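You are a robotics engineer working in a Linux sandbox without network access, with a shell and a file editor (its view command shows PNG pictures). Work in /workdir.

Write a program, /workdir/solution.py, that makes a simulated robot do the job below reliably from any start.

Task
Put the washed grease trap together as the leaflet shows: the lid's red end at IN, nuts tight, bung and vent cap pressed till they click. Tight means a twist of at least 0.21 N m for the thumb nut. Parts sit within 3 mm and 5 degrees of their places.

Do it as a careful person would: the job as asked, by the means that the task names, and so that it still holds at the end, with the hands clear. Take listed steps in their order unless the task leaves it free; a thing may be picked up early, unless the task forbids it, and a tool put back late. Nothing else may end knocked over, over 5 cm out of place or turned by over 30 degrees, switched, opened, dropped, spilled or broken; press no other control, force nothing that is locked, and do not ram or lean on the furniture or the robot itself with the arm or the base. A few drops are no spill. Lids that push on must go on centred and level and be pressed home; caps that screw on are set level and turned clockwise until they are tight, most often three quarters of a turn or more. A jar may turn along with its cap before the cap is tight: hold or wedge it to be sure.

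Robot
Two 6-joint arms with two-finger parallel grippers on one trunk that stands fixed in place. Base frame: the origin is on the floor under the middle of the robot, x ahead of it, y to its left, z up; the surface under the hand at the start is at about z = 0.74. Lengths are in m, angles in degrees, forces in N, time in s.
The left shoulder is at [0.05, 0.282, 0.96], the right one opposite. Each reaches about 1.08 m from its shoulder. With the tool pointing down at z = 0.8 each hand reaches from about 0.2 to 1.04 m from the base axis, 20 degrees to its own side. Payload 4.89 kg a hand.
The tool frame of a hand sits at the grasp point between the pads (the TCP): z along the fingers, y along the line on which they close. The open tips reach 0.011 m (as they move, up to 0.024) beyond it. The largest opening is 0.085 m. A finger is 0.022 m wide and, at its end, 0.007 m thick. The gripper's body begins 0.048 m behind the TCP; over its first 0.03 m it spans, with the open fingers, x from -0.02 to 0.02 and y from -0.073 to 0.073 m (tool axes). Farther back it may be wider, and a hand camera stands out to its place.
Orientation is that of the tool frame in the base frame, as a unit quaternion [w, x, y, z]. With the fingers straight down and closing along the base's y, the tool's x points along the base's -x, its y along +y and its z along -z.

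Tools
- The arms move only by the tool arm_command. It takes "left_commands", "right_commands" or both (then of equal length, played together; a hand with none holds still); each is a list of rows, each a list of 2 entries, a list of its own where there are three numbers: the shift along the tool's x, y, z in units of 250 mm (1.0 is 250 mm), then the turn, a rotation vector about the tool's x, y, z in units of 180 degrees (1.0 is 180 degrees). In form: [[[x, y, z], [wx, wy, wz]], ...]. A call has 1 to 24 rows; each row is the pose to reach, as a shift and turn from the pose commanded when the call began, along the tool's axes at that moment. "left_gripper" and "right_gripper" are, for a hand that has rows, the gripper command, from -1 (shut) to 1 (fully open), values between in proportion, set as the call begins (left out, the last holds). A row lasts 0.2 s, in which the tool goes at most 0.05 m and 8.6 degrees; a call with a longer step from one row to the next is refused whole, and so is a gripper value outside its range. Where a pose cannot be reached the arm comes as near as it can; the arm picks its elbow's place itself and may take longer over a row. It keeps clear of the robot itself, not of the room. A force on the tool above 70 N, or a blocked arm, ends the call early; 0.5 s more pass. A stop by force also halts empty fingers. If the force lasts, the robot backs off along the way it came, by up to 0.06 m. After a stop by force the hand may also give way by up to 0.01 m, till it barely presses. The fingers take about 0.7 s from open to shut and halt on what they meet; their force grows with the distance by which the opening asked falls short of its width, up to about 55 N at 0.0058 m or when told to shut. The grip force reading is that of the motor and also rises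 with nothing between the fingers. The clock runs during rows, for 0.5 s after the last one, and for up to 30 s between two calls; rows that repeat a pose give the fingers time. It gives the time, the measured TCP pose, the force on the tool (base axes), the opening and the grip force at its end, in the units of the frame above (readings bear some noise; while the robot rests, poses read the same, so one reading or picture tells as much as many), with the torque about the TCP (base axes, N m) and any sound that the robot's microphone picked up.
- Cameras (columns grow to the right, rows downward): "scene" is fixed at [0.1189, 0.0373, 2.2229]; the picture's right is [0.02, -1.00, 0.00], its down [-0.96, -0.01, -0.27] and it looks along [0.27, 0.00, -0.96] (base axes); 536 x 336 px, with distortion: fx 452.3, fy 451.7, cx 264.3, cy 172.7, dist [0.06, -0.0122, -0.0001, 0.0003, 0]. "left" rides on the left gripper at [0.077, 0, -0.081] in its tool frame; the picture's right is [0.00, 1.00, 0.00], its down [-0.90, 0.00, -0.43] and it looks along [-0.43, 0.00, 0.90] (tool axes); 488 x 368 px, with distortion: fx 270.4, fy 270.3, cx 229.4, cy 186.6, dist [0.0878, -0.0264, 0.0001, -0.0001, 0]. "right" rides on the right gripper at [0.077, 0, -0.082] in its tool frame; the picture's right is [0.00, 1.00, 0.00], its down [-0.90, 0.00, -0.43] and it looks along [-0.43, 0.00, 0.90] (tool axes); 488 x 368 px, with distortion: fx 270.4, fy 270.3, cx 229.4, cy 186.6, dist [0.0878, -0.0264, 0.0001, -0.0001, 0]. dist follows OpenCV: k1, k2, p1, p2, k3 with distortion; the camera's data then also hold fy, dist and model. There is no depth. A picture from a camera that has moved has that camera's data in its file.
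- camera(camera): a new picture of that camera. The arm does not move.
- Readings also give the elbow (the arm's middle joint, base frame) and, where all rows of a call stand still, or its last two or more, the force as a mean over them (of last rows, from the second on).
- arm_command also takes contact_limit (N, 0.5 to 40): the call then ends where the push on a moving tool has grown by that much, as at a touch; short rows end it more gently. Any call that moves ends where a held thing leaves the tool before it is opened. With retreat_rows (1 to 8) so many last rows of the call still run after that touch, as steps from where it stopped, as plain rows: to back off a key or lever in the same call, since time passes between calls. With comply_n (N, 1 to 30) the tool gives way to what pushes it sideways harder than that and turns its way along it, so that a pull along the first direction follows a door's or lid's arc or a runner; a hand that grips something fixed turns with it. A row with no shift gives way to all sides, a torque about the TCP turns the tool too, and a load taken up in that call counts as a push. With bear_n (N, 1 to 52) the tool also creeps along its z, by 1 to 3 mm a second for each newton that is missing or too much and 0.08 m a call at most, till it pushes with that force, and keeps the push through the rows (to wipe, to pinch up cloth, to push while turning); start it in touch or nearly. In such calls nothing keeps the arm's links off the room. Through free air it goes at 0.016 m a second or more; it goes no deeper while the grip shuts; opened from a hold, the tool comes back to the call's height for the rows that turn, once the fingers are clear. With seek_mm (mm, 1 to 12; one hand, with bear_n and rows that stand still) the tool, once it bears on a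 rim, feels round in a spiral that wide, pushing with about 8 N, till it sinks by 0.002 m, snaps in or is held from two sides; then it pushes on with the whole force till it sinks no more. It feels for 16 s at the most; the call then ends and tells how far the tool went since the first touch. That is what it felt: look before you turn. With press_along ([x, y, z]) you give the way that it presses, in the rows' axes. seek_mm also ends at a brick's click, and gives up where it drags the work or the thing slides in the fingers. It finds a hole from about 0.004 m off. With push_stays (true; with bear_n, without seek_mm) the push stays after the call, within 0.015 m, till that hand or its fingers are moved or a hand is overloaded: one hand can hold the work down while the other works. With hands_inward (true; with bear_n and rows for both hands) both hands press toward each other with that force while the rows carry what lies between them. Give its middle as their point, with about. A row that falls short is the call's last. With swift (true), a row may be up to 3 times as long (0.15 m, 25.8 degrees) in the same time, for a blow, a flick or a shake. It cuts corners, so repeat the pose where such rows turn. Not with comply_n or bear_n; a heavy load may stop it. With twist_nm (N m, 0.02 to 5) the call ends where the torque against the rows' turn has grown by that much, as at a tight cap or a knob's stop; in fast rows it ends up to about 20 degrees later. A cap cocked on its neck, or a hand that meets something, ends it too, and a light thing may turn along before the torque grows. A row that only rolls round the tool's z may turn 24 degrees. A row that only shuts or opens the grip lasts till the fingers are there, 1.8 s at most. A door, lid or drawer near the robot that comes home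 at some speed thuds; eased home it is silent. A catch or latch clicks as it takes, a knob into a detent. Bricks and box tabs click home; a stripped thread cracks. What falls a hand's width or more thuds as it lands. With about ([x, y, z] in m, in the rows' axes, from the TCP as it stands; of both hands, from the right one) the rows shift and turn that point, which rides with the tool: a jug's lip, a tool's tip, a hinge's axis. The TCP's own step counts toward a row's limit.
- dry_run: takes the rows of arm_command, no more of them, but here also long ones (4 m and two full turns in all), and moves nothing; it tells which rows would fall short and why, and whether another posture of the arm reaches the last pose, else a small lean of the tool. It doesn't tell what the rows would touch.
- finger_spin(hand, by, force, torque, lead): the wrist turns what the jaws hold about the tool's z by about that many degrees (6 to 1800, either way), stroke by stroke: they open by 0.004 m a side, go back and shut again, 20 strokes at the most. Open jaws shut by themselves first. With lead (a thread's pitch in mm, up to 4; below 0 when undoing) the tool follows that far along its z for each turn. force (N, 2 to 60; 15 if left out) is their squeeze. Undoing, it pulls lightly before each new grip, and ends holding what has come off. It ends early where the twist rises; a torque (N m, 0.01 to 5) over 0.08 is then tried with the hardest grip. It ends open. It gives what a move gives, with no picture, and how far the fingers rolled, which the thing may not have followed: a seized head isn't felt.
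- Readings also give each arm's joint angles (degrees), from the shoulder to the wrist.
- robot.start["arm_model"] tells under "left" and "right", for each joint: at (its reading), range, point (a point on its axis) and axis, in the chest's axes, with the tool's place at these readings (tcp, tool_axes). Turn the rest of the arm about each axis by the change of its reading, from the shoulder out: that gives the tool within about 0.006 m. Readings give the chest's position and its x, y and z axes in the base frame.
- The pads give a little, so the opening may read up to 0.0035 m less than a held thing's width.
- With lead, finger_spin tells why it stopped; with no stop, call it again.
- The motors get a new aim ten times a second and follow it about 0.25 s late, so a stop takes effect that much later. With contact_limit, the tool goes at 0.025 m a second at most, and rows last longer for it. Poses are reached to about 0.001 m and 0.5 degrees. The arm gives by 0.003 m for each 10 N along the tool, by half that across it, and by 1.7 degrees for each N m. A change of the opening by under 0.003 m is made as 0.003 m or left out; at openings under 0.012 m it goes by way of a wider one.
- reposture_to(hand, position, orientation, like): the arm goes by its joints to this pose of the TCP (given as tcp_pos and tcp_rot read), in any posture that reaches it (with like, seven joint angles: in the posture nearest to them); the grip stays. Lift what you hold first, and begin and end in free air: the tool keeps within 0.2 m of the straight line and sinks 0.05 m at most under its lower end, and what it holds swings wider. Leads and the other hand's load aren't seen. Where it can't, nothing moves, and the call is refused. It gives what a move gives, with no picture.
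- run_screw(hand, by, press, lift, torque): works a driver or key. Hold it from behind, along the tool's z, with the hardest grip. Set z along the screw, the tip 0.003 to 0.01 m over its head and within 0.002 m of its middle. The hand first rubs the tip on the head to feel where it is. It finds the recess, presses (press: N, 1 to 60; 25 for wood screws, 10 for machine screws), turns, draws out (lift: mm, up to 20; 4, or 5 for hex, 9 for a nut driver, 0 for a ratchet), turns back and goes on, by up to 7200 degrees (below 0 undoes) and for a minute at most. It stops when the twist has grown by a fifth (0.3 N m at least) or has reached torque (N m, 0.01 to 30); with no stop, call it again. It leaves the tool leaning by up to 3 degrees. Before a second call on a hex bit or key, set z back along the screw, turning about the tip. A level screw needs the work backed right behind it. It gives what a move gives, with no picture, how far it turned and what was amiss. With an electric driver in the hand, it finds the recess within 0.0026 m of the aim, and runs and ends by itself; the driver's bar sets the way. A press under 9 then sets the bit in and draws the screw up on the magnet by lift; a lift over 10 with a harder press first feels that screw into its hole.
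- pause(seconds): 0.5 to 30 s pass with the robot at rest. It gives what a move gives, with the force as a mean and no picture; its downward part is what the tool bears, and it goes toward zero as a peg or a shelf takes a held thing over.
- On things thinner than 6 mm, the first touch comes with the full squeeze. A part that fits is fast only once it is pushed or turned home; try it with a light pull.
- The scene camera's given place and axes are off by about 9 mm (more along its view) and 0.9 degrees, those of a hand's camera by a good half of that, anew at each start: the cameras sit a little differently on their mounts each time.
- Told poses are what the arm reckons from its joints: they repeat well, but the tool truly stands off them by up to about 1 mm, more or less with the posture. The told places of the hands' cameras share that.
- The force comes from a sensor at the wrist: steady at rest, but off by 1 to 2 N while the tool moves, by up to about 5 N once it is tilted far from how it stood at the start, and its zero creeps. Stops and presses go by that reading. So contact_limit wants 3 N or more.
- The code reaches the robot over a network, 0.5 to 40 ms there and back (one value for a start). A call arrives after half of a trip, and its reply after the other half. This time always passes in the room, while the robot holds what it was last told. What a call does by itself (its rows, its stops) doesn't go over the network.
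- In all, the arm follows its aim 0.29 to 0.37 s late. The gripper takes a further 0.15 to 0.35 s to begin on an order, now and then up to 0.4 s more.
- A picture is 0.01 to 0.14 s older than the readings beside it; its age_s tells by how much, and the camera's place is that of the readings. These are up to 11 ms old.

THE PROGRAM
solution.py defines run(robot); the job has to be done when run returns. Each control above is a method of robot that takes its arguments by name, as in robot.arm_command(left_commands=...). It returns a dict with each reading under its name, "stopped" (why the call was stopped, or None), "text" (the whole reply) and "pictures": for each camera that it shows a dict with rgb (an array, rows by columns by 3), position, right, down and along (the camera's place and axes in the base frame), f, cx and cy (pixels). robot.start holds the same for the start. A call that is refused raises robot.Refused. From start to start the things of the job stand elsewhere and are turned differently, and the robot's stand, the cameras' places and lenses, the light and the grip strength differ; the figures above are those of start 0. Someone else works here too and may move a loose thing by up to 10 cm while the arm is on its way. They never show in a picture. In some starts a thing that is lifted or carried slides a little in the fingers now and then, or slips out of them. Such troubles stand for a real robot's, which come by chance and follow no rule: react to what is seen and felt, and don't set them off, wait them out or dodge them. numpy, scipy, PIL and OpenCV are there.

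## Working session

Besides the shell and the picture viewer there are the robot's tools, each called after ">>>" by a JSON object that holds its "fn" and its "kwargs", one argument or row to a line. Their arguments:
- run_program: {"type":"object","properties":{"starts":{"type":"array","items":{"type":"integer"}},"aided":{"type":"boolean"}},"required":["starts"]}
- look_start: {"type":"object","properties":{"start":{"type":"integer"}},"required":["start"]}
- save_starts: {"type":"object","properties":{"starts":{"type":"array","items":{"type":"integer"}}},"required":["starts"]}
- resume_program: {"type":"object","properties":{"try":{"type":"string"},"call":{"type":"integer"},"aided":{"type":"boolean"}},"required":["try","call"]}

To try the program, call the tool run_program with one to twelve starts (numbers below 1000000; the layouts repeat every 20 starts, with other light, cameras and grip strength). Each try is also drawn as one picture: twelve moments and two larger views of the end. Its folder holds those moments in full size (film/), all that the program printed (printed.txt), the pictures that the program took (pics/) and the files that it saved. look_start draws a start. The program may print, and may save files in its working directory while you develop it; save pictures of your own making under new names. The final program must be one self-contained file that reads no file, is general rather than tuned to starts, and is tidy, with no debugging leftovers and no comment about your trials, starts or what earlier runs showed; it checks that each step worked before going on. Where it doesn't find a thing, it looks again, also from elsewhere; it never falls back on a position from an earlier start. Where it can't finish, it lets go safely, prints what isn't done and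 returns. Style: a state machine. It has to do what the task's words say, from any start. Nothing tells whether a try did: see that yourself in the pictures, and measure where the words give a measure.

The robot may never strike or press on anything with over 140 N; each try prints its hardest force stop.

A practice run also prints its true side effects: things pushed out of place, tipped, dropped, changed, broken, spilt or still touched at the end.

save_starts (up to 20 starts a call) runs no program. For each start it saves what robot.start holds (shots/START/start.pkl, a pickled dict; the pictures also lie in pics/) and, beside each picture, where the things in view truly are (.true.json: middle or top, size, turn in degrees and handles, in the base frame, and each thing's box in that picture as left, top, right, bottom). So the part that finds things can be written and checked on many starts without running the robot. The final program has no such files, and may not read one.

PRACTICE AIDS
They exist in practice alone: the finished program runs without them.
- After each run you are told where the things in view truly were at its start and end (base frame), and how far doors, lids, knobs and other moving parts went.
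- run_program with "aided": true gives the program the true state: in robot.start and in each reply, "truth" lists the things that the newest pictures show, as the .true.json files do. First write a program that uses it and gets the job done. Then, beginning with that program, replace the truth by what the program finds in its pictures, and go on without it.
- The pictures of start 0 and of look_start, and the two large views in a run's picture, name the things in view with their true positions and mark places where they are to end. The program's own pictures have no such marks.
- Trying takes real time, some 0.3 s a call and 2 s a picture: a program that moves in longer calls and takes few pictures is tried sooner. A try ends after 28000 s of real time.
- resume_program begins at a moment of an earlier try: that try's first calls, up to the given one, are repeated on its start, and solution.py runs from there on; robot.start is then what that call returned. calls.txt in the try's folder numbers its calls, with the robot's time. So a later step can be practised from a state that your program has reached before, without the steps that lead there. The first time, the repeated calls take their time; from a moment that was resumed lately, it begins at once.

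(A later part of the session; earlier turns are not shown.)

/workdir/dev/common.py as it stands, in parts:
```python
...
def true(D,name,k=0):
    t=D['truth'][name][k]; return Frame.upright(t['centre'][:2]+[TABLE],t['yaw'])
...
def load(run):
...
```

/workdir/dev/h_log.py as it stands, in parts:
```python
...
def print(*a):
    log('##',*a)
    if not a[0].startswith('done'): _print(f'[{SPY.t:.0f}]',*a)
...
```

```bash
cd /workdir && cat src/50_arm.py src/60_plan.py
```

```text
# ---------------------------------------------------------------------------------------------
# Arms
# ---------------------------------------------------------------------------------------------

FULL_OPEN = 0.085
ROW_SHIFT, ROW_TURN, ROWS_PER_CALL = 0.045, 8.0, 24
PARKING = {"left": tool_at((0.30, 0.42, 1.2)), "right": tool_at((0.30, -0.45, 1.2))}


class Setback(Exception):
    """A step did not go as planned; the state machine decides how to go on."""


class Lost(Setback):
    """The part is neither in the fingers nor at its seat."""


class Chain:
    """The kinematics of one arm, to judge reach before moving."""

    def __init__(self, model, chest):
        used = [i for i, (low, high) in enumerate(model["range"]) if high > low]
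        self.rest = np.array(model["at"])[used]
        self.range = np.array(model["range"])[used]
        self.points = chest(np.array(model["point"])[used])
        self.axes = unit(np.array(model["axis"])[used]) @ chest.R.T
        self.tool = chest @ Frame(model["tcp"], np.array(model["tool_axes"]).T)
        self.base = self.points[0]
        self.offset = float((self.tool.p - self.base) @ self.axes[1])
        self.wrist_length = float((self.tool.p - self.points[4]) @ self.tool.R[:, 2])
        self.rest_heading = self.heading(self.tool)

    def heading(self, tool):
        """The direction in which the arm points from its base when the tool stands so."""
        dx, dy = (tool.p - self.wrist_length * tool.R[:, 2] - self.base)[:2]
        side = np.clip(self.offset / max(np.hypot(dx, dy), 1e-6), -1.0, 1.0)
        return float(np.degrees(np.arctan2(dy, dx) - np.arcsin(side)))

    def forward(self, joints):
        turns = Rotation.from_rotvec(self.axes * np.radians(joints - self.rest)[:, None]).as_matrix()
        link, points, axes = Frame(), [], []
        for turn, point, axis in zip(turns, self.points, self.axes):
            points.append(link(point))
            axes.append(link.R @ axis)
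            link = link @ Frame(point - turn @ point, turn)
        return link @ self.tool, np.array(points), np.array(axes)

    def solve(self, tool):
        """Joint angles for this tool frame in the arm's usual posture, or None."""
        joints = self.rest.copy()
        swing = self.heading(tool) - self.rest_heading
        joints[0] += swing * np.sign(self.axes[0, 2])
        joints[5] += wrap(tool_angles(tool)[0] - tool_angles(self.tool)[0] - swing) * np.sign(self.axes[5, 2])
        for _ in range(25):
            now, points, axes = self.forward(joints)
            error = np.r_[tool.p - now.p, Rotation.from_matrix(tool.R @ now.R.T).as_rotvec()]
            if np.abs(error).max() < 5e-4:
                joints[5] = wrap(joints[5])
                return joints
            jacobian = np.vstack([np.cross(axes, now.p - points).T, axes.T])
            step = np.linalg.solve(jacobian.T @ jacobian + 1e-5 * np.eye(6), jacobian.T @ error)
            joints += np.degrees(step) * min(1.0, 0.5 / np.abs(step).max())
            joints[2] = max(joints[2], self.range[2, 0])
        return None

    def margin(self, tool):
        """How many degrees the nearest joint is from its end or from a stretched or aligned posture."""
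        joints = self.solve(tool)
        if joints is None:
            return -1.0
        to_end = np.minimum(joints - self.range[:, 0], self.range[:, 1] - joints)
        to_end[2] = min(to_end[2], joints[2] - 12.0)
        to_end[4] = min(joints[4] - 25.0, 155.0 - joints[4])
        return float(to_end.min())


class Arm:
    """One arm with its gripper and camera. `tool` is the pose that it was last told to hold."""

    def __init__(self, robot, name, chest):
        self.robot, self.name = robot, name
        self.chain = Chain(robot.start["arm_model"][name], chest)
        self.reading = robot.start
        self.tool = self.measured
        self.camera_in_tool = self.tool.inv() @ View.told_place(robot.start["pictures"][name])
        self.mount = np.zeros(6)
        self.sounds = ""

    @property
    def measured(self):
        w, x, y, z = self.reading[f"{self.name}_tcp_rot"]
        return Frame(self.reading[f"{self.name}_tcp_pos"], Rotation.from_quat([x, y, z, w]).as_matrix())

    @property
    def width(self):
        return self.reading[f"{self.name}_width"]

    @property
    def load(self):
        """The force on the tool and the torque about the TCP."""
        return np.array([self.reading[f"{self.name}_contact_force"], self.reading[f"{self.name}_wrist_torque"]])

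    def take_in(self, reading):
        self.reading = reading
        self.sounds += f" {reading.get('heard', '')}"

    def path(self, start, goal, step=ROW_SHIFT, turn=ROW_TURN):
        """Poses along a straight line that turn the way the wrist has room for."""
        ends = []
        for tool in (start, goal):
            angles = tool_angles(tool)
            heading = self.chain.heading(tool)
            angles[0] = heading + wrap(angles[0] - heading)
            ends.append(angles)
        change = ends[1] - ends[0]
        if abs(wrap(change[0])) < 3.0:
            change[0] = wrap(change[0])
        count = int(np.ceil(max(np.linalg.norm(goal.p - start.p) / step, np.linalg.norm(change) / turn, 1.0)))
        return [tool_at(start.p + (goal.p - start.p) * k / count, *(ends[0] + change * k / count))
                for k in range(1, count + 1)]

    def route(self, goals, step=ROW_SHIFT, turn=ROW_TURN):
        poses = [self.tool]
        for goal in goals:
            poses += self.path(poses[-1], goal, step, turn)
        return poses[1:]

    def rows(self, poses):
        steps = [self.tool.inv() @ pose for pose in poses]
        return [[(step.p / 0.25).tolist(), (Rotation.from_matrix(step.R).as_rotvec() / np.pi).tolist()]
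                for step in steps]

    def follow(self, poses, opening=None, **options):
        """Plays the poses. Tells whether the touch asked for ended them; any other stop is a setback."""
        if opening is not None:
            options[f"{self.name}_gripper"] = float(np.clip(2.0 * opening / FULL_OPEN - 1.0, -1.0, 1.0))
        for first in range(0, len(poses), ROWS_PER_CALL):
            part = poses[first:first + ROWS_PER_CALL]
            self.take_in(self.robot.arm_command(**{f"{self.name}_commands": self.rows(part)}, **options))
            stop = self.reading["stopped"]
            short = np.linalg.norm(self.measured.p - part[-1].p) > 0.012 and "bear_n" not in options
            self.tool = self.measured if stop or short or "bear_n" in options else part[-1]
            if stop and "left the tool" in stop:
                raise Lost("it slipped out of the fingers")
            if stop and "as much as was asked" in stop:
                return True
            if stop or short:
                raise Setback(stop or f"the {self.name} arm fell short of its aim")
        return False

    def move(self, *goals, step=ROW_SHIFT, turn=ROW_TURN, opening=None):
        self.follow(self.route(goals, step, turn), opening)

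    def reach(self, *goals, within=0.002, step=ROW_SHIFT, turn=ROW_TURN, opening=None):
        """Moves, comes to rest and makes up for what is missing to the last goal."""
        goal = goals[-1]
        self.follow(self.route(goals, step, turn) + [goal] * 2, opening)
        for _ in range(3):
            miss = goal.inv() @ self.measured
            if max(np.linalg.norm(miss.p), 0.15 * Rotation.from_matrix(miss.R).magnitude()) < within:
                return
            self.tool = self.measured
            self.follow(self.route([goal]) + [goal] * 2)

    def feel_down(self, z, limit, step=ROW_SHIFT):
        """Goes straight down to this height of the TCP; tells whether a touch ended it earlier."""
        return self.follow(self.route([self.tool.at_height(z)], step), contact_limit=limit)

    def descend(self, z):
        """Goes down through what should be free air, and stops if it is not."""
        if self.tool.p[2] > z + 0.002 and self.feel_down(z, 6.0) and self.feel_down(z, 6.0):
            raise Setback("the hand met something on its way down")

    def bear(self, force, rows=5):
        self.follow([self.tool] * rows, bear_n=force)

    def set_fingers(self, opening):
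        self.follow([self.tool], opening)

    def rise(self, z, **options):
        if self.tool.p[2] < z:
            self.move(self.tool.at_height(z), **options)

    def spin(self, degrees, torque, lead):
        self.take_in(self.robot.finger_spin(hand=self.name, by=degrees, torque=torque, lead=lead))
        self.tool = self.measured
        return self.reading["stopped"]

    def can_follow(self, goals):
        """Asks the robot whether the way through these poses is within reach and clear of itself."""
        poses = self.route(goals, 0.2, 60.0)[:ROWS_PER_CALL]
        answer = self.robot.dry_run(**{f"{self.name}_commands": self.rows(poses)})
        return not any("fall short" in key for key in answer)

    def look(self):
        """A picture from where the hand stands still."""
        picture = self.robot.camera(camera=self.name)["pictures"][self.name]
        return View(picture, self.mount, View.told_place(picture) @ self.camera_in_tool.inv(), self.width)

    def viewpoint(self, target, distance, yaw, pitch=0.0):
        """A tool pose within reach from which the camera sees the target clear of the fingers, or None."""
        sight = rot("y", -13.0)[:, 2]
        heading = self.chain.heading(tool_at(target))
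        for lean in range(0, 50, 10):
            tool = tool_at((0.0, 0.0, 0.0), heading + yaw, pitch)
            tool = tool.shifted(-tool(CAMERA_IN_TOOL.p + sight * (distance + 0.002 * lean)))
            tool = Frame(target, rot("z", heading) @ rot("y", -lean) @ rot("z", -heading)) @ tool
            if self.chain.margin(tool) > 8.0:
                return tool
        return None


# ---------------------------------------------------------------------------------------------
# Choosing a hand and a grip
# ---------------------------------------------------------------------------------------------

PITCHES = (0.0, 10.0, -10.0, 20.0, -20.0, 30.0, -30.0, 40.0, -40.0)
HOVER = 0.07


@dataclass(eq=False)
class Thing:
    kind: Kind
    frame: Frame

    def corners(self):
        half_x, half_y, height = self.kind.size
        return self.frame(box_corners((-half_x, half_x), (-half_y, half_y), (0.0, height)))

    def blocks(self):
        """Boxes that make up the thing, as (middle, half size) in its own frame."""
        half_x, half_y, height = self.kind.size
        if self.kind is LID:
            return [((0.0, 0.0, 0.0), (half_x, half_y, 0.001)), ((0.0, 0.0, height / 2.0), (0.055, 0.008, height / 2.0))]
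        if self.kind is not TANK:
            return [((0.0, 0.0, height / 2.0), (half_x, half_y, height / 2.0))]
        blocks = [((-0.155, 0.0, 0.065), (0.015, 0.02, 0.065)), ((0.155, 0.0, 0.02), (0.015, 0.02, 0.02))]
        for side in (1.0, -1.0):
            blocks += [((side * 0.139, 0.0, 0.07), (0.002, 0.086, 0.07)), ((0.0, side * 0.084, 0.07), (0.141, 0.002, 0.07)),
                       ((side * 0.146, 0.0, 0.139), (0.009, 0.103, 0.004)), ((0.0, side * 0.0925, 0.139), (0.155, 0.0105, 0.004))]
        return blocks

    def gap(self, points):
        """The least distance of the points from this thing."""
        local = self.frame.local(points)
        if not self.kind.period:
            local = np.stack([np.hypot(local[:, 0], local[:, 1]), np.zeros(len(local)), local[:, 2]], axis=1)
        return min(float(np.linalg.norm(np.maximum(np.abs(local - middle) - half, 0.0), axis=1).min())
                   for middle, half in self.blocks())

    def covers(self, point, margin=0.0):
        return bool((np.abs(self.frame.local(point)[:2]) < np.array(self.kind.size[:2]) + margin).all())


@functools.cache
def gripper_points(opening):
    """Points on the fingers, the gripper's body, the wrist and the camera, in the tool frame."""
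    bodies = finger_hulls(opening) + [box_corners((-0.056, -0.031), (-0.018, 0.018), (-0.125, -0.085)),
                                      box_corners((0.03, 0.1), (-0.025, 0.025), (-0.12, -0.084))]
    shares = np.linspace(0.0, 1.0, 6)[:, None]
    points = [a + (b - a) * shares for body in bodies for a, b in itertools.combinations(body, 2)]
    points += [circle((0.0, 0.0, -z), 0.04 if z < 0.16 else 0.05, count=24).points for z in np.arange(0.103, 0.3, 0.01)]
    points = np.vstack(points)
    return points[np.unique(np.round(points / 0.004), axis=0, return_index=True)[1]]


def carry_height(kind):
    """The TCP's height at which a held part passes over the studs or the lid; the wide lid clears the leaflet."""
    return TABLE + kind.grip_height + {LID: 0.29, NUT: 0.22, BUNG: 0.22, CAP: 0.22, PIPE: 0.21, HOOD: 0.21}.get(kind, 0.18)


def strain(arm, kind, tool, opening, others):
    """How awkward it is to come down to this tool frame from above; infinite where it can't be done."""
    points = tool(gripper_points(opening))
    near = [thing for thing in others if np.linalg.norm((thing.frame.p - tool.p)[:2]) < 0.45]
    gap = min([thing.gap(points + rise * UP) for thing in near for rise in (0.0, 0.015, 0.03, 0.06, 0.1)], default=1.0)
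    if gap < 0.004 or points[:, 2].min() < TABLE + 0.0015:
        return np.inf
    margin = min(arm.chain.margin(tool), arm.chain.margin(tool.at_height(max(carry_height(kind), tool.p[2]))))
    if margin < 4.0:
        return np.inf
    twist = abs(wrap(tool_angles(tool)[0] - arm.chain.heading(tool)))
    return twist / 20.0 + 0.7 * max(18.0 - margin, 0.0) + 1500.0 * max(0.012 - gap, 0.0)


def grip_on(thing, yaw, pitch):
    return tool_at(thing.frame((0.0, 0.0, thing.kind.grip_height)), yaw, pitch)


def turns_of(kind):
    """The turns about its upright axis under which a part counts as the same."""
    return np.arange(0.0, 360.0, kind.period or 15.0)


def best_release(arm, kind, held, seat, others, turns=None):
    """The least strain and the part's frame for putting the held part at its seat."""
    frames = [seat @ Frame.upright((0.0, 0.0, 0.0), turn) for turn in (turns_of(kind) if turns is None else turns)]
    costs = [strain(arm, kind, frame @ held.inv(), kind.release_opening, others) for frame in frames]
    return min(costs), frames[int(np.argmin(costs))]


@dataclass
class Plan:
    cost: float
    arm: Arm
    yaw: float
    pitch: float
    release: Frame


def plans(arms, thing, seat, others, turns=None):
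    """The ways to take a thing and put it at its seat, the easiest first."""
    kind, found = thing.kind, []
    yaws = thing.frame.yaw + kind.grip_turn + np.arange(0.0, 360.0, 180.0 if kind.period else 15.0)
    for pitch in PITCHES:
        if any(plan.cost < 0.8 * abs(pitch) for plan in found):
            break
        for arm in arms:
            grips = sorted((strain(arm, kind, grip_on(thing, yaw, pitch), kind.opening, others), yaw) for yaw in yaws)
            for cost, yaw in grips[:2 if kind.period else 1]:
                if np.isfinite(cost):
                    upright = thing.frame if kind.period else Frame.upright(thing.frame.p, yaw)
                    held = grip_on(thing, yaw, pitch).inv() @ upright
                    more, release = best_release(arm, kind, held, seat, others, turns)
                    far = np.linalg.norm((thing.frame.p - arm.chain.base)[:2])
                    found.append(Plan(cost + more + 0.8 * abs(pitch) + 4.0 * far, arm, yaw, pitch, release))
    return sorted((plan for plan in found if np.isfinite(plan.cost)), key=lambda plan: plan.cost)


def fingertip(pitch, opening):
    """The point of the tool that touches a level top first."""
    return np.array([0.011 * np.sign(pitch), 0.0, finger_tip(opening)])


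def touch_plan(arms, kind, point, opening, yaws, others, pitches=PITCHES, offset=fingertip):
    """An arm and a tool frame that bring the fingers to a point from above; the first arm is preferred."""
    options = []
    for pitch in pitches:
        if any(cost < 0.8 * abs(pitch) for cost, _, _ in options):
            break
        for rank, arm in enumerate(arms):
            for yaw in yaws:
                tool = tool_at(point, yaw, pitch) @ Frame(-offset(pitch, opening))
                options.append((strain(arm, kind, tool, opening, others) + 0.8 * abs(pitch) + 10.0 * rank, arm, tool))
    cost, arm, tool = min(options, key=lambda option: option[0])
    if not np.isfinite(cost):
        raise Setback("neither hand can come down on it")
    return arm, tool
```

```bash
cd /workdir && sed -n 1,290p src/70_job.py
```

```text
# ---------------------------------------------------------------------------------------------
# The job
# ---------------------------------------------------------------------------------------------

@dataclass(frozen=True)
class Step:
    """One part and its seat. Heights are those of the part's foot in the tank's frame."""
    label: str
    kind: Kind
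    seat: tuple
    entry: float                # where a part that is off the mark meets the rim
    inside: float               # once it is this low, it has found its way in
    top: float                  # the height of its top when it is home
    press: float = 0.0          # the most force that it may need to go home
    clicks: bool = False
    press_opening: float = 0.0
    lead_in: float = 0.0        # how far towards OUT it enters, clear of the end wall


STEPS = (
    Step("standpipe on the outlet stub", PIPE, (0.095, 0.0, 0.034), 0.0553, 0.0528, 0.098, 50.0, press_opening=0.029),
    Step("hood on the standpipe", HOOD, (0.095, 0.0, 0.058), 0.098, 0.085, 0.106),
    Step("weir in the middle slot", WEIR, (0.0, 0.0, 0.004), RIM_TOP, 0.11, 0.134),
    Step("baffle in the slot towards OUT", BAFFLE, (0.045, 0.0, 0.004), RIM_TOP, 0.11, 0.134),
    Step("baffle in the slot towards IN", BAFFLE, (-0.045, 0.0, 0.004), RIM_TOP, 0.11, 0.134),
    Step("basket on its ledges", BASKET, (-0.0998, 0.0, 0.040), RIM_TOP, 0.11, 0.1345, lead_in=0.004),
    Step("lid with its red end at IN", LID, (0.0, 0.0, LID_SEAT), STUD_TOP, 0.151, 0.1895),
    *(Step(f"thumb nut {n} tight", NUT, (x, y, 0.151), STUD_TOP, 0.1545, 0.161) for n, (x, y) in enumerate(STUDS, 1)),
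    Step("bung clicked in", BUNG, (-0.1, 0.0, 0.138), 0.1445, 0.1415, 0.159, 50.0, True, 0.02),
    Step("vent cap clicked on", CAP, (0.1, 0.0, 0.145), 0.161, 0.155, 0.170, 50.0, True),
)
NUT_PITCH_MM, NUT_TORQUE = 1.0, 0.3
HEIGHT_TOLERANCE = 0.0027
TRAVEL = 1.0
MOST_SETBACKS = 4
SURVEY_POSTS = {"left": (((0.52, 0.25, 1.33), 0.0), ((0.42, 0.25, 1.36), -15.0)),
                "right": (((0.42, -0.15, 1.36), -15.0), ((0.52, -0.15, 1.33), 0.0))}
SURVEY_SHIFTS = ((0.0, 0.0, 0.0), (-0.03, 0.12, 0.0), (-0.03, -0.12, 0.0), (0.06, 0.0, -0.03))
SLIDES = ((0.0, 0.0, 0.0), (0.004, 0.0, 0.0), (-0.004, 0.0, 0.0), (0.0, 0.0, 0.006))
PROBE_PATTERN = [np.zeros(3)] + [radius * rot("z", angle)[:, 0] for radius, angles in (
    (0.0014, (0, 180, 90, 270)), (0.0028, (0, 180, 45, 225, 135, 315, 90, 270)), (0.0045, (0, 180))) for angle in angles]


class State(enum.Enum):
    FIND_TANK = enum.auto()
    NEXT_STEP = enum.auto()
    SURVEY = enum.auto()
    APPROACH = enum.auto()
    GRIP = enum.auto()
    CARRY = enum.auto()
    INSERT = enum.auto()
    TIGHTEN = enum.auto()
    CHECK = enum.auto()
    RECOVER = enum.auto()
    INSPECT = enum.auto()
    PUT_BACK = enum.auto()
    WITHDRAW = enum.auto()
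    END = enum.auto()


class Job:
    """The state machine. Each state is the method of the same name and returns the next state."""

    def __init__(self, robot):
        chest = Frame(robot.start["chest position"], np.array(robot.start["chest axes"]).T)
        self.robot = robot
        self.arms = [Arm(robot, hand, chest) for hand in HANDS]
        self.tank = None            # the tank, once it is found
        self.loose = []             # the parts that wait on the table, as last seen
        self.todo = list(STEPS)
        self.thing = None           # the part in work
        self.plan = None
        self.bad_plans = []         # those that have failed in this step
        self.held = None            # the part's frame in the tool's, while it is in the hand
        self.target = None          # its frame in the tank's when it is home
        self.taken_at = None        # the tool frame at which it was picked off the table
        self.placed = False         # whether it has been let go at its seat
        self.excess = 0.0           # how far it then stood too high
        self.clicked = False
        self.setbacks = 0
        self.surveys = 0
        self.failed_state = None

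    def run(self):
        state = State.FIND_TANK
        while state is not State.END:
            try:
                state = getattr(self, state.name.lower())()
            except (Setback, self.robot.Refused) as setback:
                print(f"{self.step.label if self.todo else 'at the end'}: {setback}")
                state = self.after_setback(state, setback)
        for step in self.todo:
            print(f"not done: {step.label}")
        if not self.todo:
            print("the grease trap is put together")

    def after_setback(self, state, setback):
        self.setbacks += 1
        if isinstance(setback, Lost):
            self.held, self.placed = None, False
        elif self.plan and not self.placed and "not where" not in str(setback):
            self.bad_plans.append(self.plan)
        if state is State.WITHDRAW:
            return State.END
        if state not in (State.RECOVER, State.PUT_BACK):
            self.failed_state = state
        return State.RECOVER if self.setbacks <= MOST_SETBACKS + 2 else State.WITHDRAW

    @property
    def step(self):
        return self.todo[0]

    @property
    def seat(self):
        return self.tank.frame @ Frame(self.step.seat)

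    @property
    def lid_is_on(self):
        return all(step.kind is not LID for step in self.todo)

    def obstacles(self, but=None):
        on_top = ([Thing(LID, self.tank.frame.raised(LID_SEAT))] if self.lid_is_on
                  else [Thing(STUD, self.tank.frame @ Frame((x, y, 0.0))) for x, y in STUDS])
        return [self.tank] + on_top + [thing for thing in self.loose if thing is not but]

    def use(self, arm):
        """Makes this the working arm; the other one waits out of the way."""
        for other in self.arms:
            if other is not arm:
                self.park(other)
        self.arm = arm
        return arm

    @staticmethod
    def park(arm):
        if np.linalg.norm(arm.tool.p - PARKING[arm.name].p) > 0.02:
            arm.rise(TRAVEL + 0.05)
            arm.move(PARKING[arm.name])

    def travel(self, goal, height=TRAVEL, opening=None):
        """Takes the empty working hand over everything on the table to a pose."""
        self.arm.rise(height)
        self.arm.reach(goal.at_height(max(height, goal.p[2])), opening=opening)
        if goal.p[2] < height:
            self.arm.descend(goal.p[2])
            self.arm.reach(goal)

    def look_from(self, tool):
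        self.travel(tool, TRAVEL + 0.05, FULL_OPEN)
        return self.arm.look()

    def survey_views(self, arm):
        """Wide pictures of this arm's half of the table, from another spot each time round."""
        self.use(arm)
        views = []
        for post, pitch in SURVEY_POSTS[arm.name]:
            tool = tool_at(np.add(post, SURVEY_SHIFTS[self.surveys % len(SURVEY_SHIFTS)]), 0.0, pitch)
            views.append(self.look_from(tool @ Frame(-CAMERA_IN_TOOL.p)))
        return views

    # -- finding things ---------------------------------------------------------------------------

    def find_tank(self):
        """Finds the tank and, from its rim, how each hand's camera sits on its mount."""
        views = []
        for arm in self.arms:
            arm.mount[:] = 0.0
            wide = self.survey_views(arm)
            if not views:
                places = Search(wide, pixel=0.004).places(TANK, 0.6, 1)
                if not places:
                    self.surveys += 1
                    raise Setback("the tank is not in sight")
                frame = places[0][1]
            frame, close = self.calibrate(arm, frame, wide)
            views += wide + close
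        self.tank = Thing(TANK, frame)
        self.take_stock(views)
        return State.NEXT_STEP

    def calibrate(self, arm, frame, wide):
        tools = [arm.viewpoint(frame((0.0, 0.0, RIM_TOP)), 0.265, yaw, -5.0) for yaw in (-75.0, 0.0, 75.0)]
        close = [self.look_from(tool) for tool in tools if tool]
        slack, mount_slack = leeway(0.01, 0.01, yaw=2.0), leeway(0.006, 0.006, 0.01, 0.7, 0.7, 0.7)
        frame = fit(close + wide, gasket_outline, frame, slack, (14, 10, 7, 5, 3), mount_slack).frame
        ways = [frame @ Frame.upright((0.0, 0.0, 0.0), turn) for turn in (0.0, 180.0)]
        stubs = [fit(close, stub_outline, way, leeway(0.002, 0.002), (4, 3, 2)).score for way in ways]
        frame = ways[int(np.argmax(stubs))]
        frame = fit(close + wide, empty_tank_outline, frame, slack, (4, 3, 2, 2), mount_slack).frame
        agreement = [fit([view], gasket_outline, frame, leeway(1e-4, 1e-4), (2,)).score for view in close]
        if len(close) < 2 or min(agreement) < 0.6 or max(stubs) < min(stubs) + 0.25:
            self.surveys += 1
            raise Setback("the pictures of the tank do not agree")
        return frame, close

    def still_needed(self, kind):
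        return sum(step.kind is kind for step in self.todo)

    def take_stock(self, views):
        """Replaces the list of loose parts by what these views show."""
        for view in views:
            view.hide(self.tank.frame(box_corners((-0.155, 0.155), (-0.103, 0.103), (0.135, 0.15))))
            view.hide(self.tank.frame(box_corners((-0.14, 0.14), (-0.085, 0.085), (0.0, 0.14))))
        search = Search(views)
        self.loose = []
        for kind in (LID, BASKET, RACK, BUNG, HOOD, PIPE, NUT, CAP):
            found = []
            for score, frame in search.places(kind, 0.25, 8 if not kind.period else 2, turn=5.0):
                if self.tank.covers(frame.p, 0.01) or any(thing.covers(frame.p) for thing in self.loose):
                    continue
                if kind.outline:
                    fits = sorted((settle_on([view], kind, frame, (4, 3, 2)) for view in views),
                                  key=lambda result: result.score * (result.count > 30))
                    score, frame = score * np.mean([result.score for result in fits[-2:]]), fits[-1].frame
                found.append((score, frame))
            found.sort(key=lambda candidate: -candidate[0])
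            wanted = 1 if kind is RACK else self.still_needed(kind)
            self.loose += [Thing(kind, frame) for score, frame in found[:wanted] if score > 0.3]
        if self.still_needed(BAFFLE):
            self.find_plates()

    def find_plates(self):
        """Looks at the rack from two sides, so that the weir's low shoulders tell it from the baffles."""
        rack = next((thing for thing in self.loose if thing.kind is RACK), None)
        if rack is None:
            return
        target = rack.frame((0.0, 0.0, 0.11))
        arm = self.use(min(self.arms, key=lambda arm: np.linalg.norm(target - arm.chain.base) - 0.15 * (arm is self.arm)))
        swing = 15.0 * (self.surveys % 3 - 1) if self.surveys else 0.0
        tools = [arm.viewpoint(target, 0.27, yaw + swing) for yaw in (-50.0, 50.0)]
        views = [self.look_from(tool) for tool in tools if tool]
        search = Search(views, target[:2] + [[-0.16], [0.16]], 0.0015)
        for kind in (BAFFLE, WEIR):
            fits = [settle_on(views, kind, frame, (4, 3, 2)) for _, frame in search.places(kind, 0.6, 4, turn=1.5)]
            fits.sort(key=lambda result: -result.score)
            self.loose += [Thing(kind, result.frame) for result in fits[:self.still_needed(kind)] if result.score > 0.7]

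    def survey(self):
        """Looks over the whole table again."""
        self.surveys += 1
        arms = sorted(self.arms, key=lambda arm: arm is not self.arm)
        views = [view for arm in arms for view in self.survey_views(arm)]
        self.follow_tank(views)
        self.take_stock(views)
        if not any(thing.kind is self.step.kind for thing in self.loose):
            raise Setback(f"the {self.step.kind.name} is not in sight")
        return State.APPROACH

    def follow_tank(self, views):
        """Measures the tank, or the lid on it, anew; where it has been moved it is searched for."""
        kind, lift = (LID, LID_SEAT) if self.lid_is_on else (TANK, 0.0)
        last = self.tank.frame.raised(lift)
        result = settle_on(views, kind, last)
        if result.score < 0.5:
            places = Search(views, last.p[:2] + [[-0.35], [0.35]], 0.004).places(kind, 0.4, 1, last.p[2])
            for _, frame in places:
                turn = 180.0 if kind is TANK and abs(wrap(frame.yaw - last.yaw)) > 90.0 else 0.0
                result = settle_on(views, kind, frame @ Frame.upright((0.0, 0.0, 0.0), turn))
        if result.score < 0.5:
            raise Setback("the tank is not where it was")
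        self.tank.frame = result.frame.raised(-lift)

    # -- taking a part ----------------------------------------------------------------------------

    def next_step(self):
        self.setbacks, self.bad_plans, self.plan = 0, [], None
        self.placed = self.clicked = False
        return State.APPROACH if self.todo else State.WITHDRAW

    def choose(self):
        """Picks the part, the hand and the grip for this step."""
        def cost(option):
            plan = option[0]
            failures = sum(bad.arm is plan.arm and abs(wrap(bad.yaw - plan.yaw)) < 30.0 for bad in self.bad_plans)
            return plan.cost + 3.0 * (plan.arm is not self.arm) + 6.0 * failures

        things = [self.thing] if self.placed else [thing for thing in self.loose if thing.kind is self.step.kind]
        options = [(plan, thing) for thing in things for plan in plans(self.arms, thing, self.seat, self.obstacles(thing))]
        if not options:
            raise Setback("neither hand can take it there")
        self.plan, self.thing = min(options, key=cost)

    def approach(self):
        kind = self.step.kind
        if not self.placed and not any(thing.kind is kind for thing in self.loose):
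            return State.SURVEY
        self.choose()
        arm = self.use(self.plan.arm)
        if kind is LID and not self.placed:
```

```bash
cd /workdir && sed -n 290,560p src/70_job.py; cat dev/h_log.py dev/ed.py dev/lg.py dev/skip.py dev/h_skip.py 2>/dev/null
```

```text
        if kind is LID and not self.placed:
            self.travel(tool_at(self.seat.p, self.plan.release.yaw + self.plan.yaw - self.thing.frame.yaw)
                        .at_height(carry_height(LID)), opening=FULL_OPEN)
            self.follow_tank([arm.look()])
        self.travel(grip_on(self.thing, self.plan.yaw, self.plan.pitch).raised(HOVER), opening=kind.opening)
        self.refind(arm.look())
        return State.GRIP

    def refind(self, view):
        """Measures the part from near, and turns the planned grip with it."""
        result = settle_on([view], self.thing.kind, self.thing.frame, (12, 8, 5, 3, 2))
        if result.score < 0.55:
            raise Setback(f"the {self.thing.kind.name} is not where it was")
        self.plan.yaw += wrap(result.frame.yaw - self.thing.frame.yaw)
        self.thing.frame = result.frame

    def grip(self):
        arm, kind = self.arm, self.step.kind
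        tool = grip_on(self.thing, self.plan.yaw, self.plan.pitch)
        arm.reach(tool.raised(kind.size[2] - kind.grip_height + 0.034), within=0.001)
        arm.descend(tool.p[2])
        arm.reach(tool)
        self.check_between_fingers()
        arm.set_fingers(0.0)
        if abs(arm.width - kind.grip_width) > 0.003:
            raise Setback("the fingers did not close on it")
        yaw = self.thing.frame.yaw if kind.period else self.plan.yaw
        if kind.period:
            yaw += wrap(2.0 * (self.plan.yaw - kind.grip_turn - yaw)) / 2.0
        self.held = arm.measured.inv() @ Frame.upright(self.thing.frame.p, yaw)
        self.held.p[1] = 0.0
        turn = self.plan.release.yaw - self.tank.frame.yaw
        self.target = Frame.upright(self.step.seat, 180.0 * round(turn / 180.0) if kind.period else turn)
        if not self.placed:
            self.taken_at = arm.measured
            self.loose.remove(self.thing)
        self.placed = False
        return State.CARRY

    def check_between_fingers(self):
        result = settle_on([self.arm.look()], self.thing.kind, self.thing.frame, (8, 5, 3, 3))
        if result.score < 0.3:
            raise Setback(f"the {self.thing.kind.name} is not between the fingers")

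    # -- setting it in ----------------------------------------------------------------------------

    def release_tool(self):
        """The tool frame that brings the part, as it is held, to its seat."""
        return self.tank.frame @ self.target @ self.held.inv()

    def carry(self):
        arm, kind = self.arm, self.step.kind
        height = carry_height(kind)
        arm.rise(height, step=0.015)
        above = self.release_tool().at_height(height)
        ways = [Frame(above.p, arm.tool.R), above] if kind is LID else [above]
        arm.reach(*ways, step=0.03, turn=6.0)
        view = arm.look()
        self.measure_hold(view)
        if kind is not LID:
            view.hide(Thing(kind, view.tool @ self.held).corners())
            self.follow_tank([view])
        return State.INSERT

    def measure_hold(self, view):
        """Measures where the part sits in the hand, in case it has slid."""
        kind = self.step.kind
        if abs(self.arm.width - kind.grip_width) > 0.003:
            raise Lost("it is no longer in the fingers")
        slack = {WEIR: leeway(0.001, 0.003), BAFFLE: leeway(0.001, 0.003),
                 BASKET: leeway(0.001, 0.003, 0.004, 1.0, 0.5, 0.5),
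                 LID: leeway(0.003, 0.001, 0.004, 0.5, 1.0, 0.5)}.get(kind, leeway(0.003, 0.001, 0.004))
        fits = [fit([view], kind.outline, view.tool @ Frame(slide) @ self.held, slack, (9, 6, 4, 3, 2)) for slide in SLIDES]
        result = max(zip(fits, SLIDES), key=lambda pair: pair[0].score - 8.0 * np.linalg.norm(pair[1]))[0]
        if result.score > 0.5:
            self.held = view.tool.inv() @ result.frame

    def tool_height(self, foot):
        """The TCP's height at which the held part's foot is this high in the tank."""
        return self.release_tool().p[2] + foot - self.step.seat[2]

    def foot_height(self):
        return self.arm.measured.p[2] - self.tool_height(0.0)

    def insert(self):
        arm, step = self.arm, self.step
        arm.sounds = ""
        free = self.enter_between_walls() if step.kind in (WEIR, BAFFLE, BASKET) else self.enter_by_pattern()
        bottom = step.seat[2]
        for _ in range(6):
            arm.feel_down(self.tool_height(bottom - 0.012), 7.0)
            if self.foot_height() < bottom + (0.005 if step.kind is LID else 0.011) or step.kind in (PIPE, CAP):
                break
            ease = 0.0003 * (arm.load - free)[0] * (1.0, 1.0, 0.0)
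            if step.kind is BASKET and self.foot_height() < 0.07:
                ease = ease - 0.001 * self.tank.frame.R[:, 0]
            arm.move(arm.tool.shifted(ease + 0.003 * UP))
        else:
            raise Setback("it sticks on its way down")
        if step.press and abs(self.plan.pitch) < 5.0:
            arm.bear(20.0, 8)
        self.clicked = "snap" in arm.sounds
        self.placed, self.excess = True, 0.0
        self.let_go()
        return State.TIGHTEN if step.kind is NUT else State.CHECK

    def enter_between_walls(self):
        """Lowers a long part into the tank; the torque at a touch tells which of its ends is on the rim."""
        arm, step, axes = self.arm, self.step, self.tank.frame.R
        across, stride, last_side = 0.0, 0.002, 0.0
        for _ in range(10):
            aim = self.release_tool().shifted(axes @ (step.lead_in, across, 0.0))
            arm.reach(aim.at_height(self.tool_height(step.entry + 0.012)), within=0.0007)
            free = arm.load
            if arm.feel_down(self.tool_height(step.entry - 0.008), 3.0, 0.001):
                arm.bear(3.0, 3)
            if self.foot_height() < step.entry - 0.006:
                arm.feel_down(self.tool_height(step.inside - 0.003), 5.0)
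                if self.foot_height() < step.inside:
                    arm.reach(arm.tool.shifted(-step.lead_in * axes[:, 0]))
                    return free
                arm.bear(3.0, 3)
            side = np.sign((arm.load - free)[1] @ axes[:, 0])
            stride *= 0.6 if side == -last_side else 1.0
            across, last_side = across - side * stride, side
            arm.move(arm.tool.raised(0.005))
        raise Setback("it does not go in")

    def enter_by_pattern(self):
        """Lowers a part onto its stub, studs or hole, and tries places around the aim if it does not drop in."""
        arm, step, home = self.arm, self.step, self.release_tool()
        for attempt, shift in enumerate(PROBE_PATTERN):
            aim = home.shifted(rot("z", tool_angles(home)[0]) @ shift)
            arm.reach(aim.at_height(self.tool_height(step.entry + (0.006 if attempt else 0.012))), within=0.0007)
            free = arm.load
            if arm.feel_down(self.tool_height(step.inside - 0.003), 4.0, 0.002) and self.foot_height() > step.inside:
                arm.bear(6.0)
            if self.foot_height() < step.inside:
                return free
            arm.move(arm.tool.raised(0.005))
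        raise Setback("it does not go in")

    def let_go(self):
        self.arm.set_fingers(self.step.kind.release_opening)
        self.held = None
        self.arm.move(self.arm.tool.raised(0.04), step=0.02)

    def come_over(self, arm, tool, opening):
        """Brings the fingers to just over a pose at the tank, by the short way if they are near."""
        hover = tool.raised(0.035)
        if arm is self.arm and np.linalg.norm((arm.tool.p - tool.p)[:2]) < 0.03 \
                and abs(wrap(tool_angles(arm.tool)[0] - tool_angles(tool)[0])) < 20.0:
            arm.rise(hover.p[2])
            arm.reach(hover, opening=opening)
        else:
            self.use(arm)
            self.travel(hover, opening=opening)

    def near_arms(self):
        return sorted(self.arms, key=lambda arm: arm is not self.arm)

    def tighten(self):
        """Grips the nut upright on its stud and turns it down until the twist rises."""
        nut = self.seat
        arm, tool = touch_plan(self.near_arms(), NUT, nut((0.0, 0.0, NUT.grip_height)), NUT.opening,
                               np.arange(0.0, 360.0, 15.0), self.obstacles(), (0.0,), lambda *_: np.zeros(3))
        self.come_over(arm, tool, NUT.opening)
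        result = fit([arm.look()], nut_outline, nut, leeway(0.002, 0.002, 0.002))
        tool = Frame((result.frame if result.score > 0.5 else nut)((0.0, 0.0, NUT.grip_height)), tool.R)
        arm.reach(tool.raised(0.016), within=0.0007)
        arm.feel_down(tool.p[2], 6.0)
        arm.set_fingers(0.0)
        if arm.width < NUT.grip_width - 0.004:
            arm.set_fingers(NUT.opening)
            raise Lost("the nut is not on its stud")
        for _ in range(4):
            stop = arm.spin(1080.0, NUT_TORQUE, NUT_PITCH_MM)
            if stop:
                break
        arm.set_fingers(NUT.opening)
        arm.move(arm.tool.raised(0.03))
        if "rose to the torque" not in (stop or ""):
            raise Setback(f"the nut did not come tight ({stop})")
        return State.CHECK

    def check(self):
        """Feels for the part's top with the finger tips, and presses a push fit home."""
        step = self.step
        top = self.seat.at_height(TABLE + step.top)
        yaws = self.tank.frame.yaw + step.kind.grip_turn + np.arange(0.0, 360.0, 180.0 if step.kind.period else 15.0)
        arm, tool = touch_plan(self.near_arms(), step.kind, top.p, step.press_opening, yaws, self.obstacles())
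        self.come_over(arm, tool, step.press_opening)
        arm.sounds = ""
        if not arm.feel_down(tool.p[2] - 0.006, 4.0):
            raise Lost(f"the {step.kind.name} is not at its seat")
        if step.press and not self.clicked:
            for force in (25.0, 38.0, step.press):
                arm.bear(force, 8)
                self.clicked = "snap" in arm.sounds
                if self.clicked or not step.clicks and arm.measured.p[2] - tool.p[2] < 0.0005:
                    break
        else:
            arm.bear(5.0, 4)
        self.excess = arm.measured.p[2] - tool.p[2]
        arm.move(arm.tool.raised(0.03))
        if abs(self.excess) > HEIGHT_TOLERANCE:
            raise Setback(f"it stands {1000.0 * self.excess:.0f} mm over its seat")
        if step.clicks and not self.clicked:
            raise Setback("it has not clicked")
        print(f"done: {step.label}")
        self.todo.pop(0)
        return State.NEXT_STEP

    # -- setbacks and the end ---------------------------------------------------------------------

    def recover(self):
        if self.held is not None:
            return State.CARRY if self.setbacks % 3 and self.setbacks < MOST_SETBACKS else State.PUT_BACK
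        if self.failed_state in (State.GRIP, State.TIGHTEN):
            self.arm.set_fingers(self.step.kind.opening)
        self.arm.rise(TRAVEL, step=0.025)
        if self.setbacks >= MOST_SETBACKS:
            return State.WITHDRAW
        return State.FIND_TANK if self.tank is None else State.INSPECT if self.placed else State.SURVEY

    def inspect(self):
        """Measures the tank anew for a part that is at its seat but not home: it is tried again or taken out."""
        over = self.tank.frame((0.0, 0.0, RIM_TOP))
        tools = [self.arm.viewpoint(over, 0.27, yaw) for yaw in (-40.0, 40.0)]
        self.follow_tank([self.look_from(tool) for tool in tools if tool] or self.survey_views(self.arm))
        if self.step.kind is NUT:
            return State.TIGHTEN
        if self.excess < HEIGHT_TOLERANCE or self.setbacks % 2:
            return State.CHECK
        self.thing = Thing(self.step.kind, self.seat.raised(self.excess))
        self.excess = 0.0
        return State.APPROACH

    def put_back(self):
        """Sets the held part down where it was taken from."""
        arm, height = self.arm, carry_height(self.step.kind)
        arm.rise(height, step=0.015)
        arm.reach(Frame(arm.tool.p, self.taken_at.R), self.taken_at.at_height(height), self.taken_at.raised(0.045),
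                  within=0.0007, step=0.03)
        for _ in range(2):
            arm.feel_down(self.taken_at.p[2] - 0.005, 5.0)
        self.let_go()
        return State.RECOVER

    def withdraw(self):
        if self.held is not None:
            self.arm.feel_down(TABLE + self.step.kind.grip_height - 0.005, 5.0)
            self.let_go()
        for arm in self.arms:
            self.park(arm)
        return State.END


def run(robot):
    Job(robot).run()

# ---- development logging ----
import pickle, time as _time, traceback
np.set_printoptions(precision=1,suppress=True,linewidth=170)
SKIP=globals().get('SKIP',())
class Spy:
    def __init__(s,r): s.r=r; s.start=r.start; s.Refused=r.Refused; s.t=0; s.truth=[]; s.pics=[]
    def __getattr__(s,n):
        f=getattr(s.r,n)
        def call(**k):
            o=f(**k); s.t=o.get('t',s.t)
            if n=='camera': s.truth=o.get('truth',[])
            return o
        return call
LOG=[]
def log(*a): LOG.append(f'[{SPY.t:.0f}] '+' '.join(str(x) for x in a))
_print=print
def print(*a):
    log('##',*a)
    if not a[0].startswith('done'): _print(f'[{SPY.t:.0f}]',*a)
TN={TANK:'grease trap tank',PIPE:'standpipe',HOOD:'pipe hood',WEIR:'weir plate',BAFFLE:'baffle plate',BASKET:'scrap basket',LID:'grease trap lid',NUT:'thumb nut',BUNG:'inspection bung',CAP:'vent cap'}
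_fit=fit
def fit(views,shape,frame,freedom,*a,**k):
    r=_fit(views,shape,frame,freedom,*a,**k)
    if JOB.verbose:
        kind=next((q for q in TN if q.outline is shape),None); e=''
        c=[t for t in SPY.truth if kind and t['name']==TN[kind]]
        if c:
            m=r.frame((0,0,kind.size[2]/2)); t=min(c,key=lambda t:np.linalg.norm(m-t['centre']))
            e=f"err {views[0].tool.R.T@(m-t['centre'])*1e3}"+(f" {wrap(2*(r.frame.yaw-t['yaw']))/2:.1f}" if kind.period else '')+(f" tilt {t['tilt']}" if t['tilt'] else '')
        log(f'   fit {shape.__name__[:-8]} {r.score:.2f}/{r.count} d={frame.local(r.frame.p)*1e3} {wrap(r.frame.yaw-frame.yaw):.1f}',e)
        views[0].fits=getattr(views[0],'fits',[])+[(shape.__name__,r.frame.p,r.frame.R)]
    return r
def _wrap(cls,name,after=None,before=None):
    f=getattr(cls,name)
    def g(s,*a,**k):
        if before: before(s,*a,**k)
        o=f(s,*a,**k)
        if after: after(s,o,*a,**k)
        return o
    setattr(cls,name,g)
def where(a):
    return f"{(JOB.tank.frame.local(a.measured.p)*1e3)} F={a.load[0]@JOB.tank.frame.R} T={a.load[1]@JOB.tank.frame.R*100}"
_wrap(Arm,'feel_down',lambda s,o,z,l,*a:log('   feel',o,where(s)) if JOB.tank and (o or JOB.now=='insert') else None)
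_wrap(Arm,'bear',lambda s,o,f,*a:log('   bear',f,where(s),s.reading.get('heard','')))
_wrap(Arm,'spin',lambda s,o,*a:log('   spin',s.reading.get('fingers rolled'),o,where(s)))
_wrap(Arm,'reach',lambda s,o,*g,**k:log('   reached',(s.measured.p-g[-1].p)*1e3) if 0 else None)
def _look(s,o):
    o.state=JOB.now; o.hand=s.name; o.t=SPY.t; o.truth=SPY.truth; SPY.pics.append(o)
_wrap(Arm,'look',_look)
def _state(n):
    def b(s): s.now=n; s.verbose=n not in('find_tank','survey'); log(n,s.step.label if s.todo and n=='approach' else '')
    return b
for _s in State:
    if _s is not State.END: _wrap(Job,_s.name.lower(),before=_state(_s.name.lower()))
_wrap(Job,'choose',lambda s,o:log('   plan',s.plan.arm.name,f'yaw {s.plan.yaw:.0f} pitch {s.plan.pitch} cost {s.plan.cost:.0f}'))
_wrap(Job,'take_stock',lambda s,o,v:log('   stock',[(t.kind.name[:5],*np.round(t.frame.p[:2]*1e3).astype(int).tolist()) for t in s.loose]))
_wrap(Job,'calibrate',lambda s,o,a,*r:log('   mount',a.mount*([1e3]*3+[57.3]*3),o[0].p*1e3,round(o[0].yaw,1)))
def run(robot):
    global SPY,JOB
    SPY=Spy(robot); JOB=Job(SPY); JOB.verbose=False; JOB.now=''
    JOB.todo=[s for s in JOB.todo if not any(k in s.label for k in SKIP)]
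    try: JOB.run()
    except Exception: _print(traceback.format_exc()[-900:])
    finally:
        open('log.txt','w').write('\n'.join(LOG)+'\n')
        out=[]
        for v in SPY.pics:
            d=dict(vars(v)); d['light']=cv2.imencode('.png',(255*d['light']**(1/GAMMA)+.5).astype(np.uint8))[1]; d['free']=cv2.imencode('.png',d['free'])[1]
            for k in('told','tool'): d[k]=(d[k].p,d[k].R)
            out.append(d)
        pickle.dump(out,open('views.pkl','wb'))
import os
os.chdir('/workdir')
H='src/10_head.py';V='src/20_view.py';K='src/30_parts.py';S='src/40_search.py';A='src/50_arm.py';P='src/60_plan.py';J='src/70_job.py';L='dev/h_log.py'
def sub(p,old,new,cnt=1):
    s=open(p).read(); assert s.count(old)>=1,(p,old[:70]); open(p,'w').write(s.replace(old,new,cnt))
def between(p,a,b,new):
    s=open(p).read(); i=s.index(a); j=s.index(b,i); open(p,'w').write(s[:i]+new+s[j:])
import sys,re
run=sys.argv[1]; a=float(sys.argv[2]) if len(sys.argv)>2 else 0; b=float(sys.argv[3]) if len(sys.argv)>3 else 1e9
L=open(f'/workdir/runs/{run}/log.txt').read().splitlines(); out=[]; best=None
for l in L:
    m=re.match(r'\[(\d+)\] *(.*)',l)
    if not m or not a<=int(m[1])<=b: continue
    s=re.sub(r' +',' ',m[2]).replace('[ ','[').replace(' ]',']').replace('-0. ','0 ').replace('-0.]','0]').replace('. ',' ').replace('.]',']').strip()
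    if s in('next_step','grip','carry','insert','check','tighten') or s.startswith('## done'): continue
    if s.startswith('fit') and out and out[-1][0]==m[1] and out[-1][1].split()[:2]==s.split()[:2]:
        if float(s.split()[2].split('/')[0])>float(out[-1][1].split()[2].split('/')[0])+.03: out[-1]=(m[1],s+' *')
        continue
    out.append((m[1],s))
for t,s in out: print(t,s[:150])
SKIP=('nut 3','nut 4')
```

```bash
cd /workdir && ls runs | tr '\n' ' ' && python3 dev/lg.py 012_start319 900 2000 | head -70; grep -rh -i "fall short\|falls short" runs/0*/printed.txt runs/0*/calls.txt 2>/dev/null | head -5; python3 - <<'E'
import json,glob
f=sorted(glob.glob('/workdir/shots/0/pics/*scene*.true.json'))[0]
d=json.load(open(f))
for t in (d if isinstance(d,list) else d.get('things',d)):
    if 'rack' in str(t.get('name')): print(t)
E
```

```text
002_start0 003_start8 004_start0 004_start9 005_start21 005_start22 005_start25 005_start27 005_start30 005_start31 005_start32 005_start34 005_start35 005_start37 006_start0 007_start0 008_start0 009_start20 009_start40 009_start60 009_start80 010_start100 010_start120 010_start140 010_start160 010_start180 010_start20 010_start200 010_start220 010_start240 010_start260 011_start0 012_start305 012_start307 012_start308 012_start309 012_start310 012_start313 012_start314 012_start315 012_start316 012_start317 012_start318 012_start319 left hand would fall short: row 3, 4 (row 3: joint 3 at its end (1 is at the shoulder); short by 0.234 m and 0.0 degrees; another posture of the arm reaches the last pose)
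{'stopped': None, 'left hand would fall short': 'row 3, 4 (row 3: joint 3 at its end (1 is at the shoulder); short by 0.234 m and 0.0 degrees; another posture of the arm reaches the last pose)', 'pictures': {}}
```

```bash
cd /workdir && python3 dev/lg.py 012_start319 0 2000 | tail -60 | cut -c1-170; ls shots/0 shots/0/pics; python3 - <<'E'
import json,glob
for f in sorted(glob.glob('/workdir/shots/0/pics/*.true.json'))[:3]:
    d=json.load(open(f))
    T=d if isinstance(d,list) else d.get('things',d)
    print(f,[t.get('name') for t in T])
    for t in T:
        if 'rack' in str(t.get('name')) or 'stand' == str(t.get('name'))[-5:]: print(t)
E
```

```text
406 feel True [-101 1.1 134.1] F=[-0.8 -0.7 -1.4] T=[9.9 -12.1 1]
413 feel True [-99.3 -0.3 158.7] F=[0 -0.7 1.7] T=[9.9 -6.1 1]
415 bear 5.0 [-99.3 -0.3 158.7] F=[0.4 -1 4.9] T=[9.9 -8.1 1]
416 approach lid with its red end at IN
416 plan left yaw -1 pitch 0.0 cost 7
424 fit gasket 0.90/122 d=[-0.3 0.8 0] -0.0 err [-0.4 -0.1 0] -0.3
436 fit lid 0.78/87 d=[-2.1 -0.5 0] 0.0 err [2.1 -0.4 -0.5] 0.1
442 fit lid 0.88/52 d=[0 0.1 0] 0.1 err [2.1 -0.4 -0.5] 0.2
456 fit lid 0.80/56 d=[0.3 -0.1 0.3] 0.1 err [1.9 -0.2 -0.5] 0.0
464 feel False [-1 -0.5 194.4] F=[-2.2 0.8 -5.7] T=[3.1 11 14]
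466 feel True [-1.2 0.4 187.3] F=[0.4 0.1 -5.7] T=[3.1 9 0]
473 feel True [0.9 -0.9 213.9] F=[0.4 -0.1 0.7] T=[3.1 6 1]
474 bear 5.0 [0.9 -0.9 213.8] F=[0.4 -0.5 3.2] T=[3.1 10 -1]
475 approach thumb nut 1 tight
475 plan left yaw 300 pitch 0.0 cost 4
490 fit nut 0.27/56 d=[3.3 -0.4 0] 0.0 err [-430.1 142.6 0.7]
490 ## thumb nut 1 tight: the thumb nut is not where it was
490 recover
492 survey
505 stock [('rack', 565, -212), ('bung', 262, 4), ('thumb', 290, 213), ('thumb', 249, 155), ('thumb', 291, 275), ('thumb', 251, 365), ('vent ', 233, -103)
505 approach thumb nut 1 tight
505 plan right yaw 60 pitch 0.0 cost 3
525 fit nut 0.70/56 d=[-0.7 -1.2 0] 0.0 err [1 0.1 0]
533 fit nut 0.95/56 d=[0.1 0 0] 0.0 err [0.9 0 0]
541 fit nut 1.00/41 d=[0 -0.9 1.3] 0.0 err [1.7 -0.8 -0.8]
541 fit lid 0.90/45 d=[1 -0.5 0] 0.1 err [0.7 -1.1 0] -0.3
549 feel True [108.6 93 179.1] F=[-1.1 -0.7 0.2] T=[6.8 -13.1 2]
550 feel True [108.6 93 179.1] F=[-0.9 -1.4 1.6] T=[11.9 -11.1 2]
555 fit nut 0.89/56 d=[-0.8 -0.8 0.6] 0.0 err [1.2 -1 -0.6]
630 spin 1050.0 None [108 93.9 177.2] F=[-0.6 -0.5 0.2] T=[4.9 -11.1 0]
694 spin 900.0 None [108.1 93.9 175.5] F=[0.2 -1.2 0.2] T=[14 -0.2 0]
731 spin 232.0 the twist at the wrist rose to the torque asked for [108 93.8 175.9] F=[-0.6 -1 0.2] T=[13.9 -11.2 0]
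743 feel True [110 94.1 184.9] F=[-0.3 -0.9 1.9] T=[10.9 -6.1 2]
744 bear 5.0 [110.1 94.1 184.8] F=[0 -1.4 5.1] T=[6.9 -9.1 0]
745 approach thumb nut 2 tight
745 plan right yaw 60 pitch 0.0 cost 4
752 ## thumb nut 2 tight: the right arm fell short of its aim
752 recover
753 survey
767 stock [('rack', 565, -212), ('bung', 262, 8)]
767 ## thumb nut 2 tight: the thumb nut is not in sight
767 recover
767 survey
778 stock [('rack', 565, -209), ('bung', 262, 4), ('thumb', 291, 276), ('thumb', 290, 215), ('thumb', 251, 365), ('vent ', 233, -103)]
778 approach thumb nut 2 tight
778 plan right yaw 60 pitch 0.0 cost 4
787 ## thumb nut 2 tight: the right arm fell short of its aim
787 recover
787 survey
801 stock [('rack', 562, -209), ('bung', 262, 4), ('thumb', 251, 365), ('thumb', 291, 276), ('thumb', 290, 215), ('vent ', 232, -103)]
801 approach thumb nut 2 tight
801 plan right yaw 60 pitch 0.0 cost 4
813 ## thumb nut 2 tight: the right arm fell short of its aim
813 recover
813 withdraw
818 ## not done: thumb nut 2 tight
818 ## not done: thumb nut 3 tight
818 ## not done: thumb nut 4 tight
818 ## not done: bung clicked in
818 ## not done: vent cap clicked on
shots/0:
pics
start.pkl

shots/0/pics:
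000_left.json
000_left.png
000_left.true.json
000_right.json
000_right.png
000_right.true.json
000_scene.json
000_scene.png
000_scene.true.json
/workdir/shots/0/pics/000_left.true.json ['grease trap tank', 'baffle plate', 'weir plate', 'baffle plate', 'scrap basket', 'standpipe', 'pipe hood', 'grease trap lid', 'thumb nut', 'thumb nut', 'thumb nut', 'thumb nut', 'inspection bung', 'vent cap', 'grease trap leaflet', 'baffle holder']
/workdir/shots/0/pics/000_right.true.json ['grease trap tank', 'baffle plate', 'weir plate', 'baffle plate', 'scrap basket', 'standpipe', 'pipe hood', 'grease trap lid', 'thumb nut', 'thumb nut', 'thumb nut', 'thumb nut', 'inspection bung', 'vent cap', 'grease trap leaflet', 'baffle holder']
/workdir/shots/0/pics/000_scene.true.json ['grease trap tank', 'baffle plate', 'weir plate', 'baffle plate', 'scrap basket', 'standpipe', 'pipe hood', 'grease trap lid', 'thumb nut', 'thumb nut', 'thumb nut', 'thumb nut', 'inspection bung', 'vent cap', 'grease trap leaflet', 'baffle holder']
```

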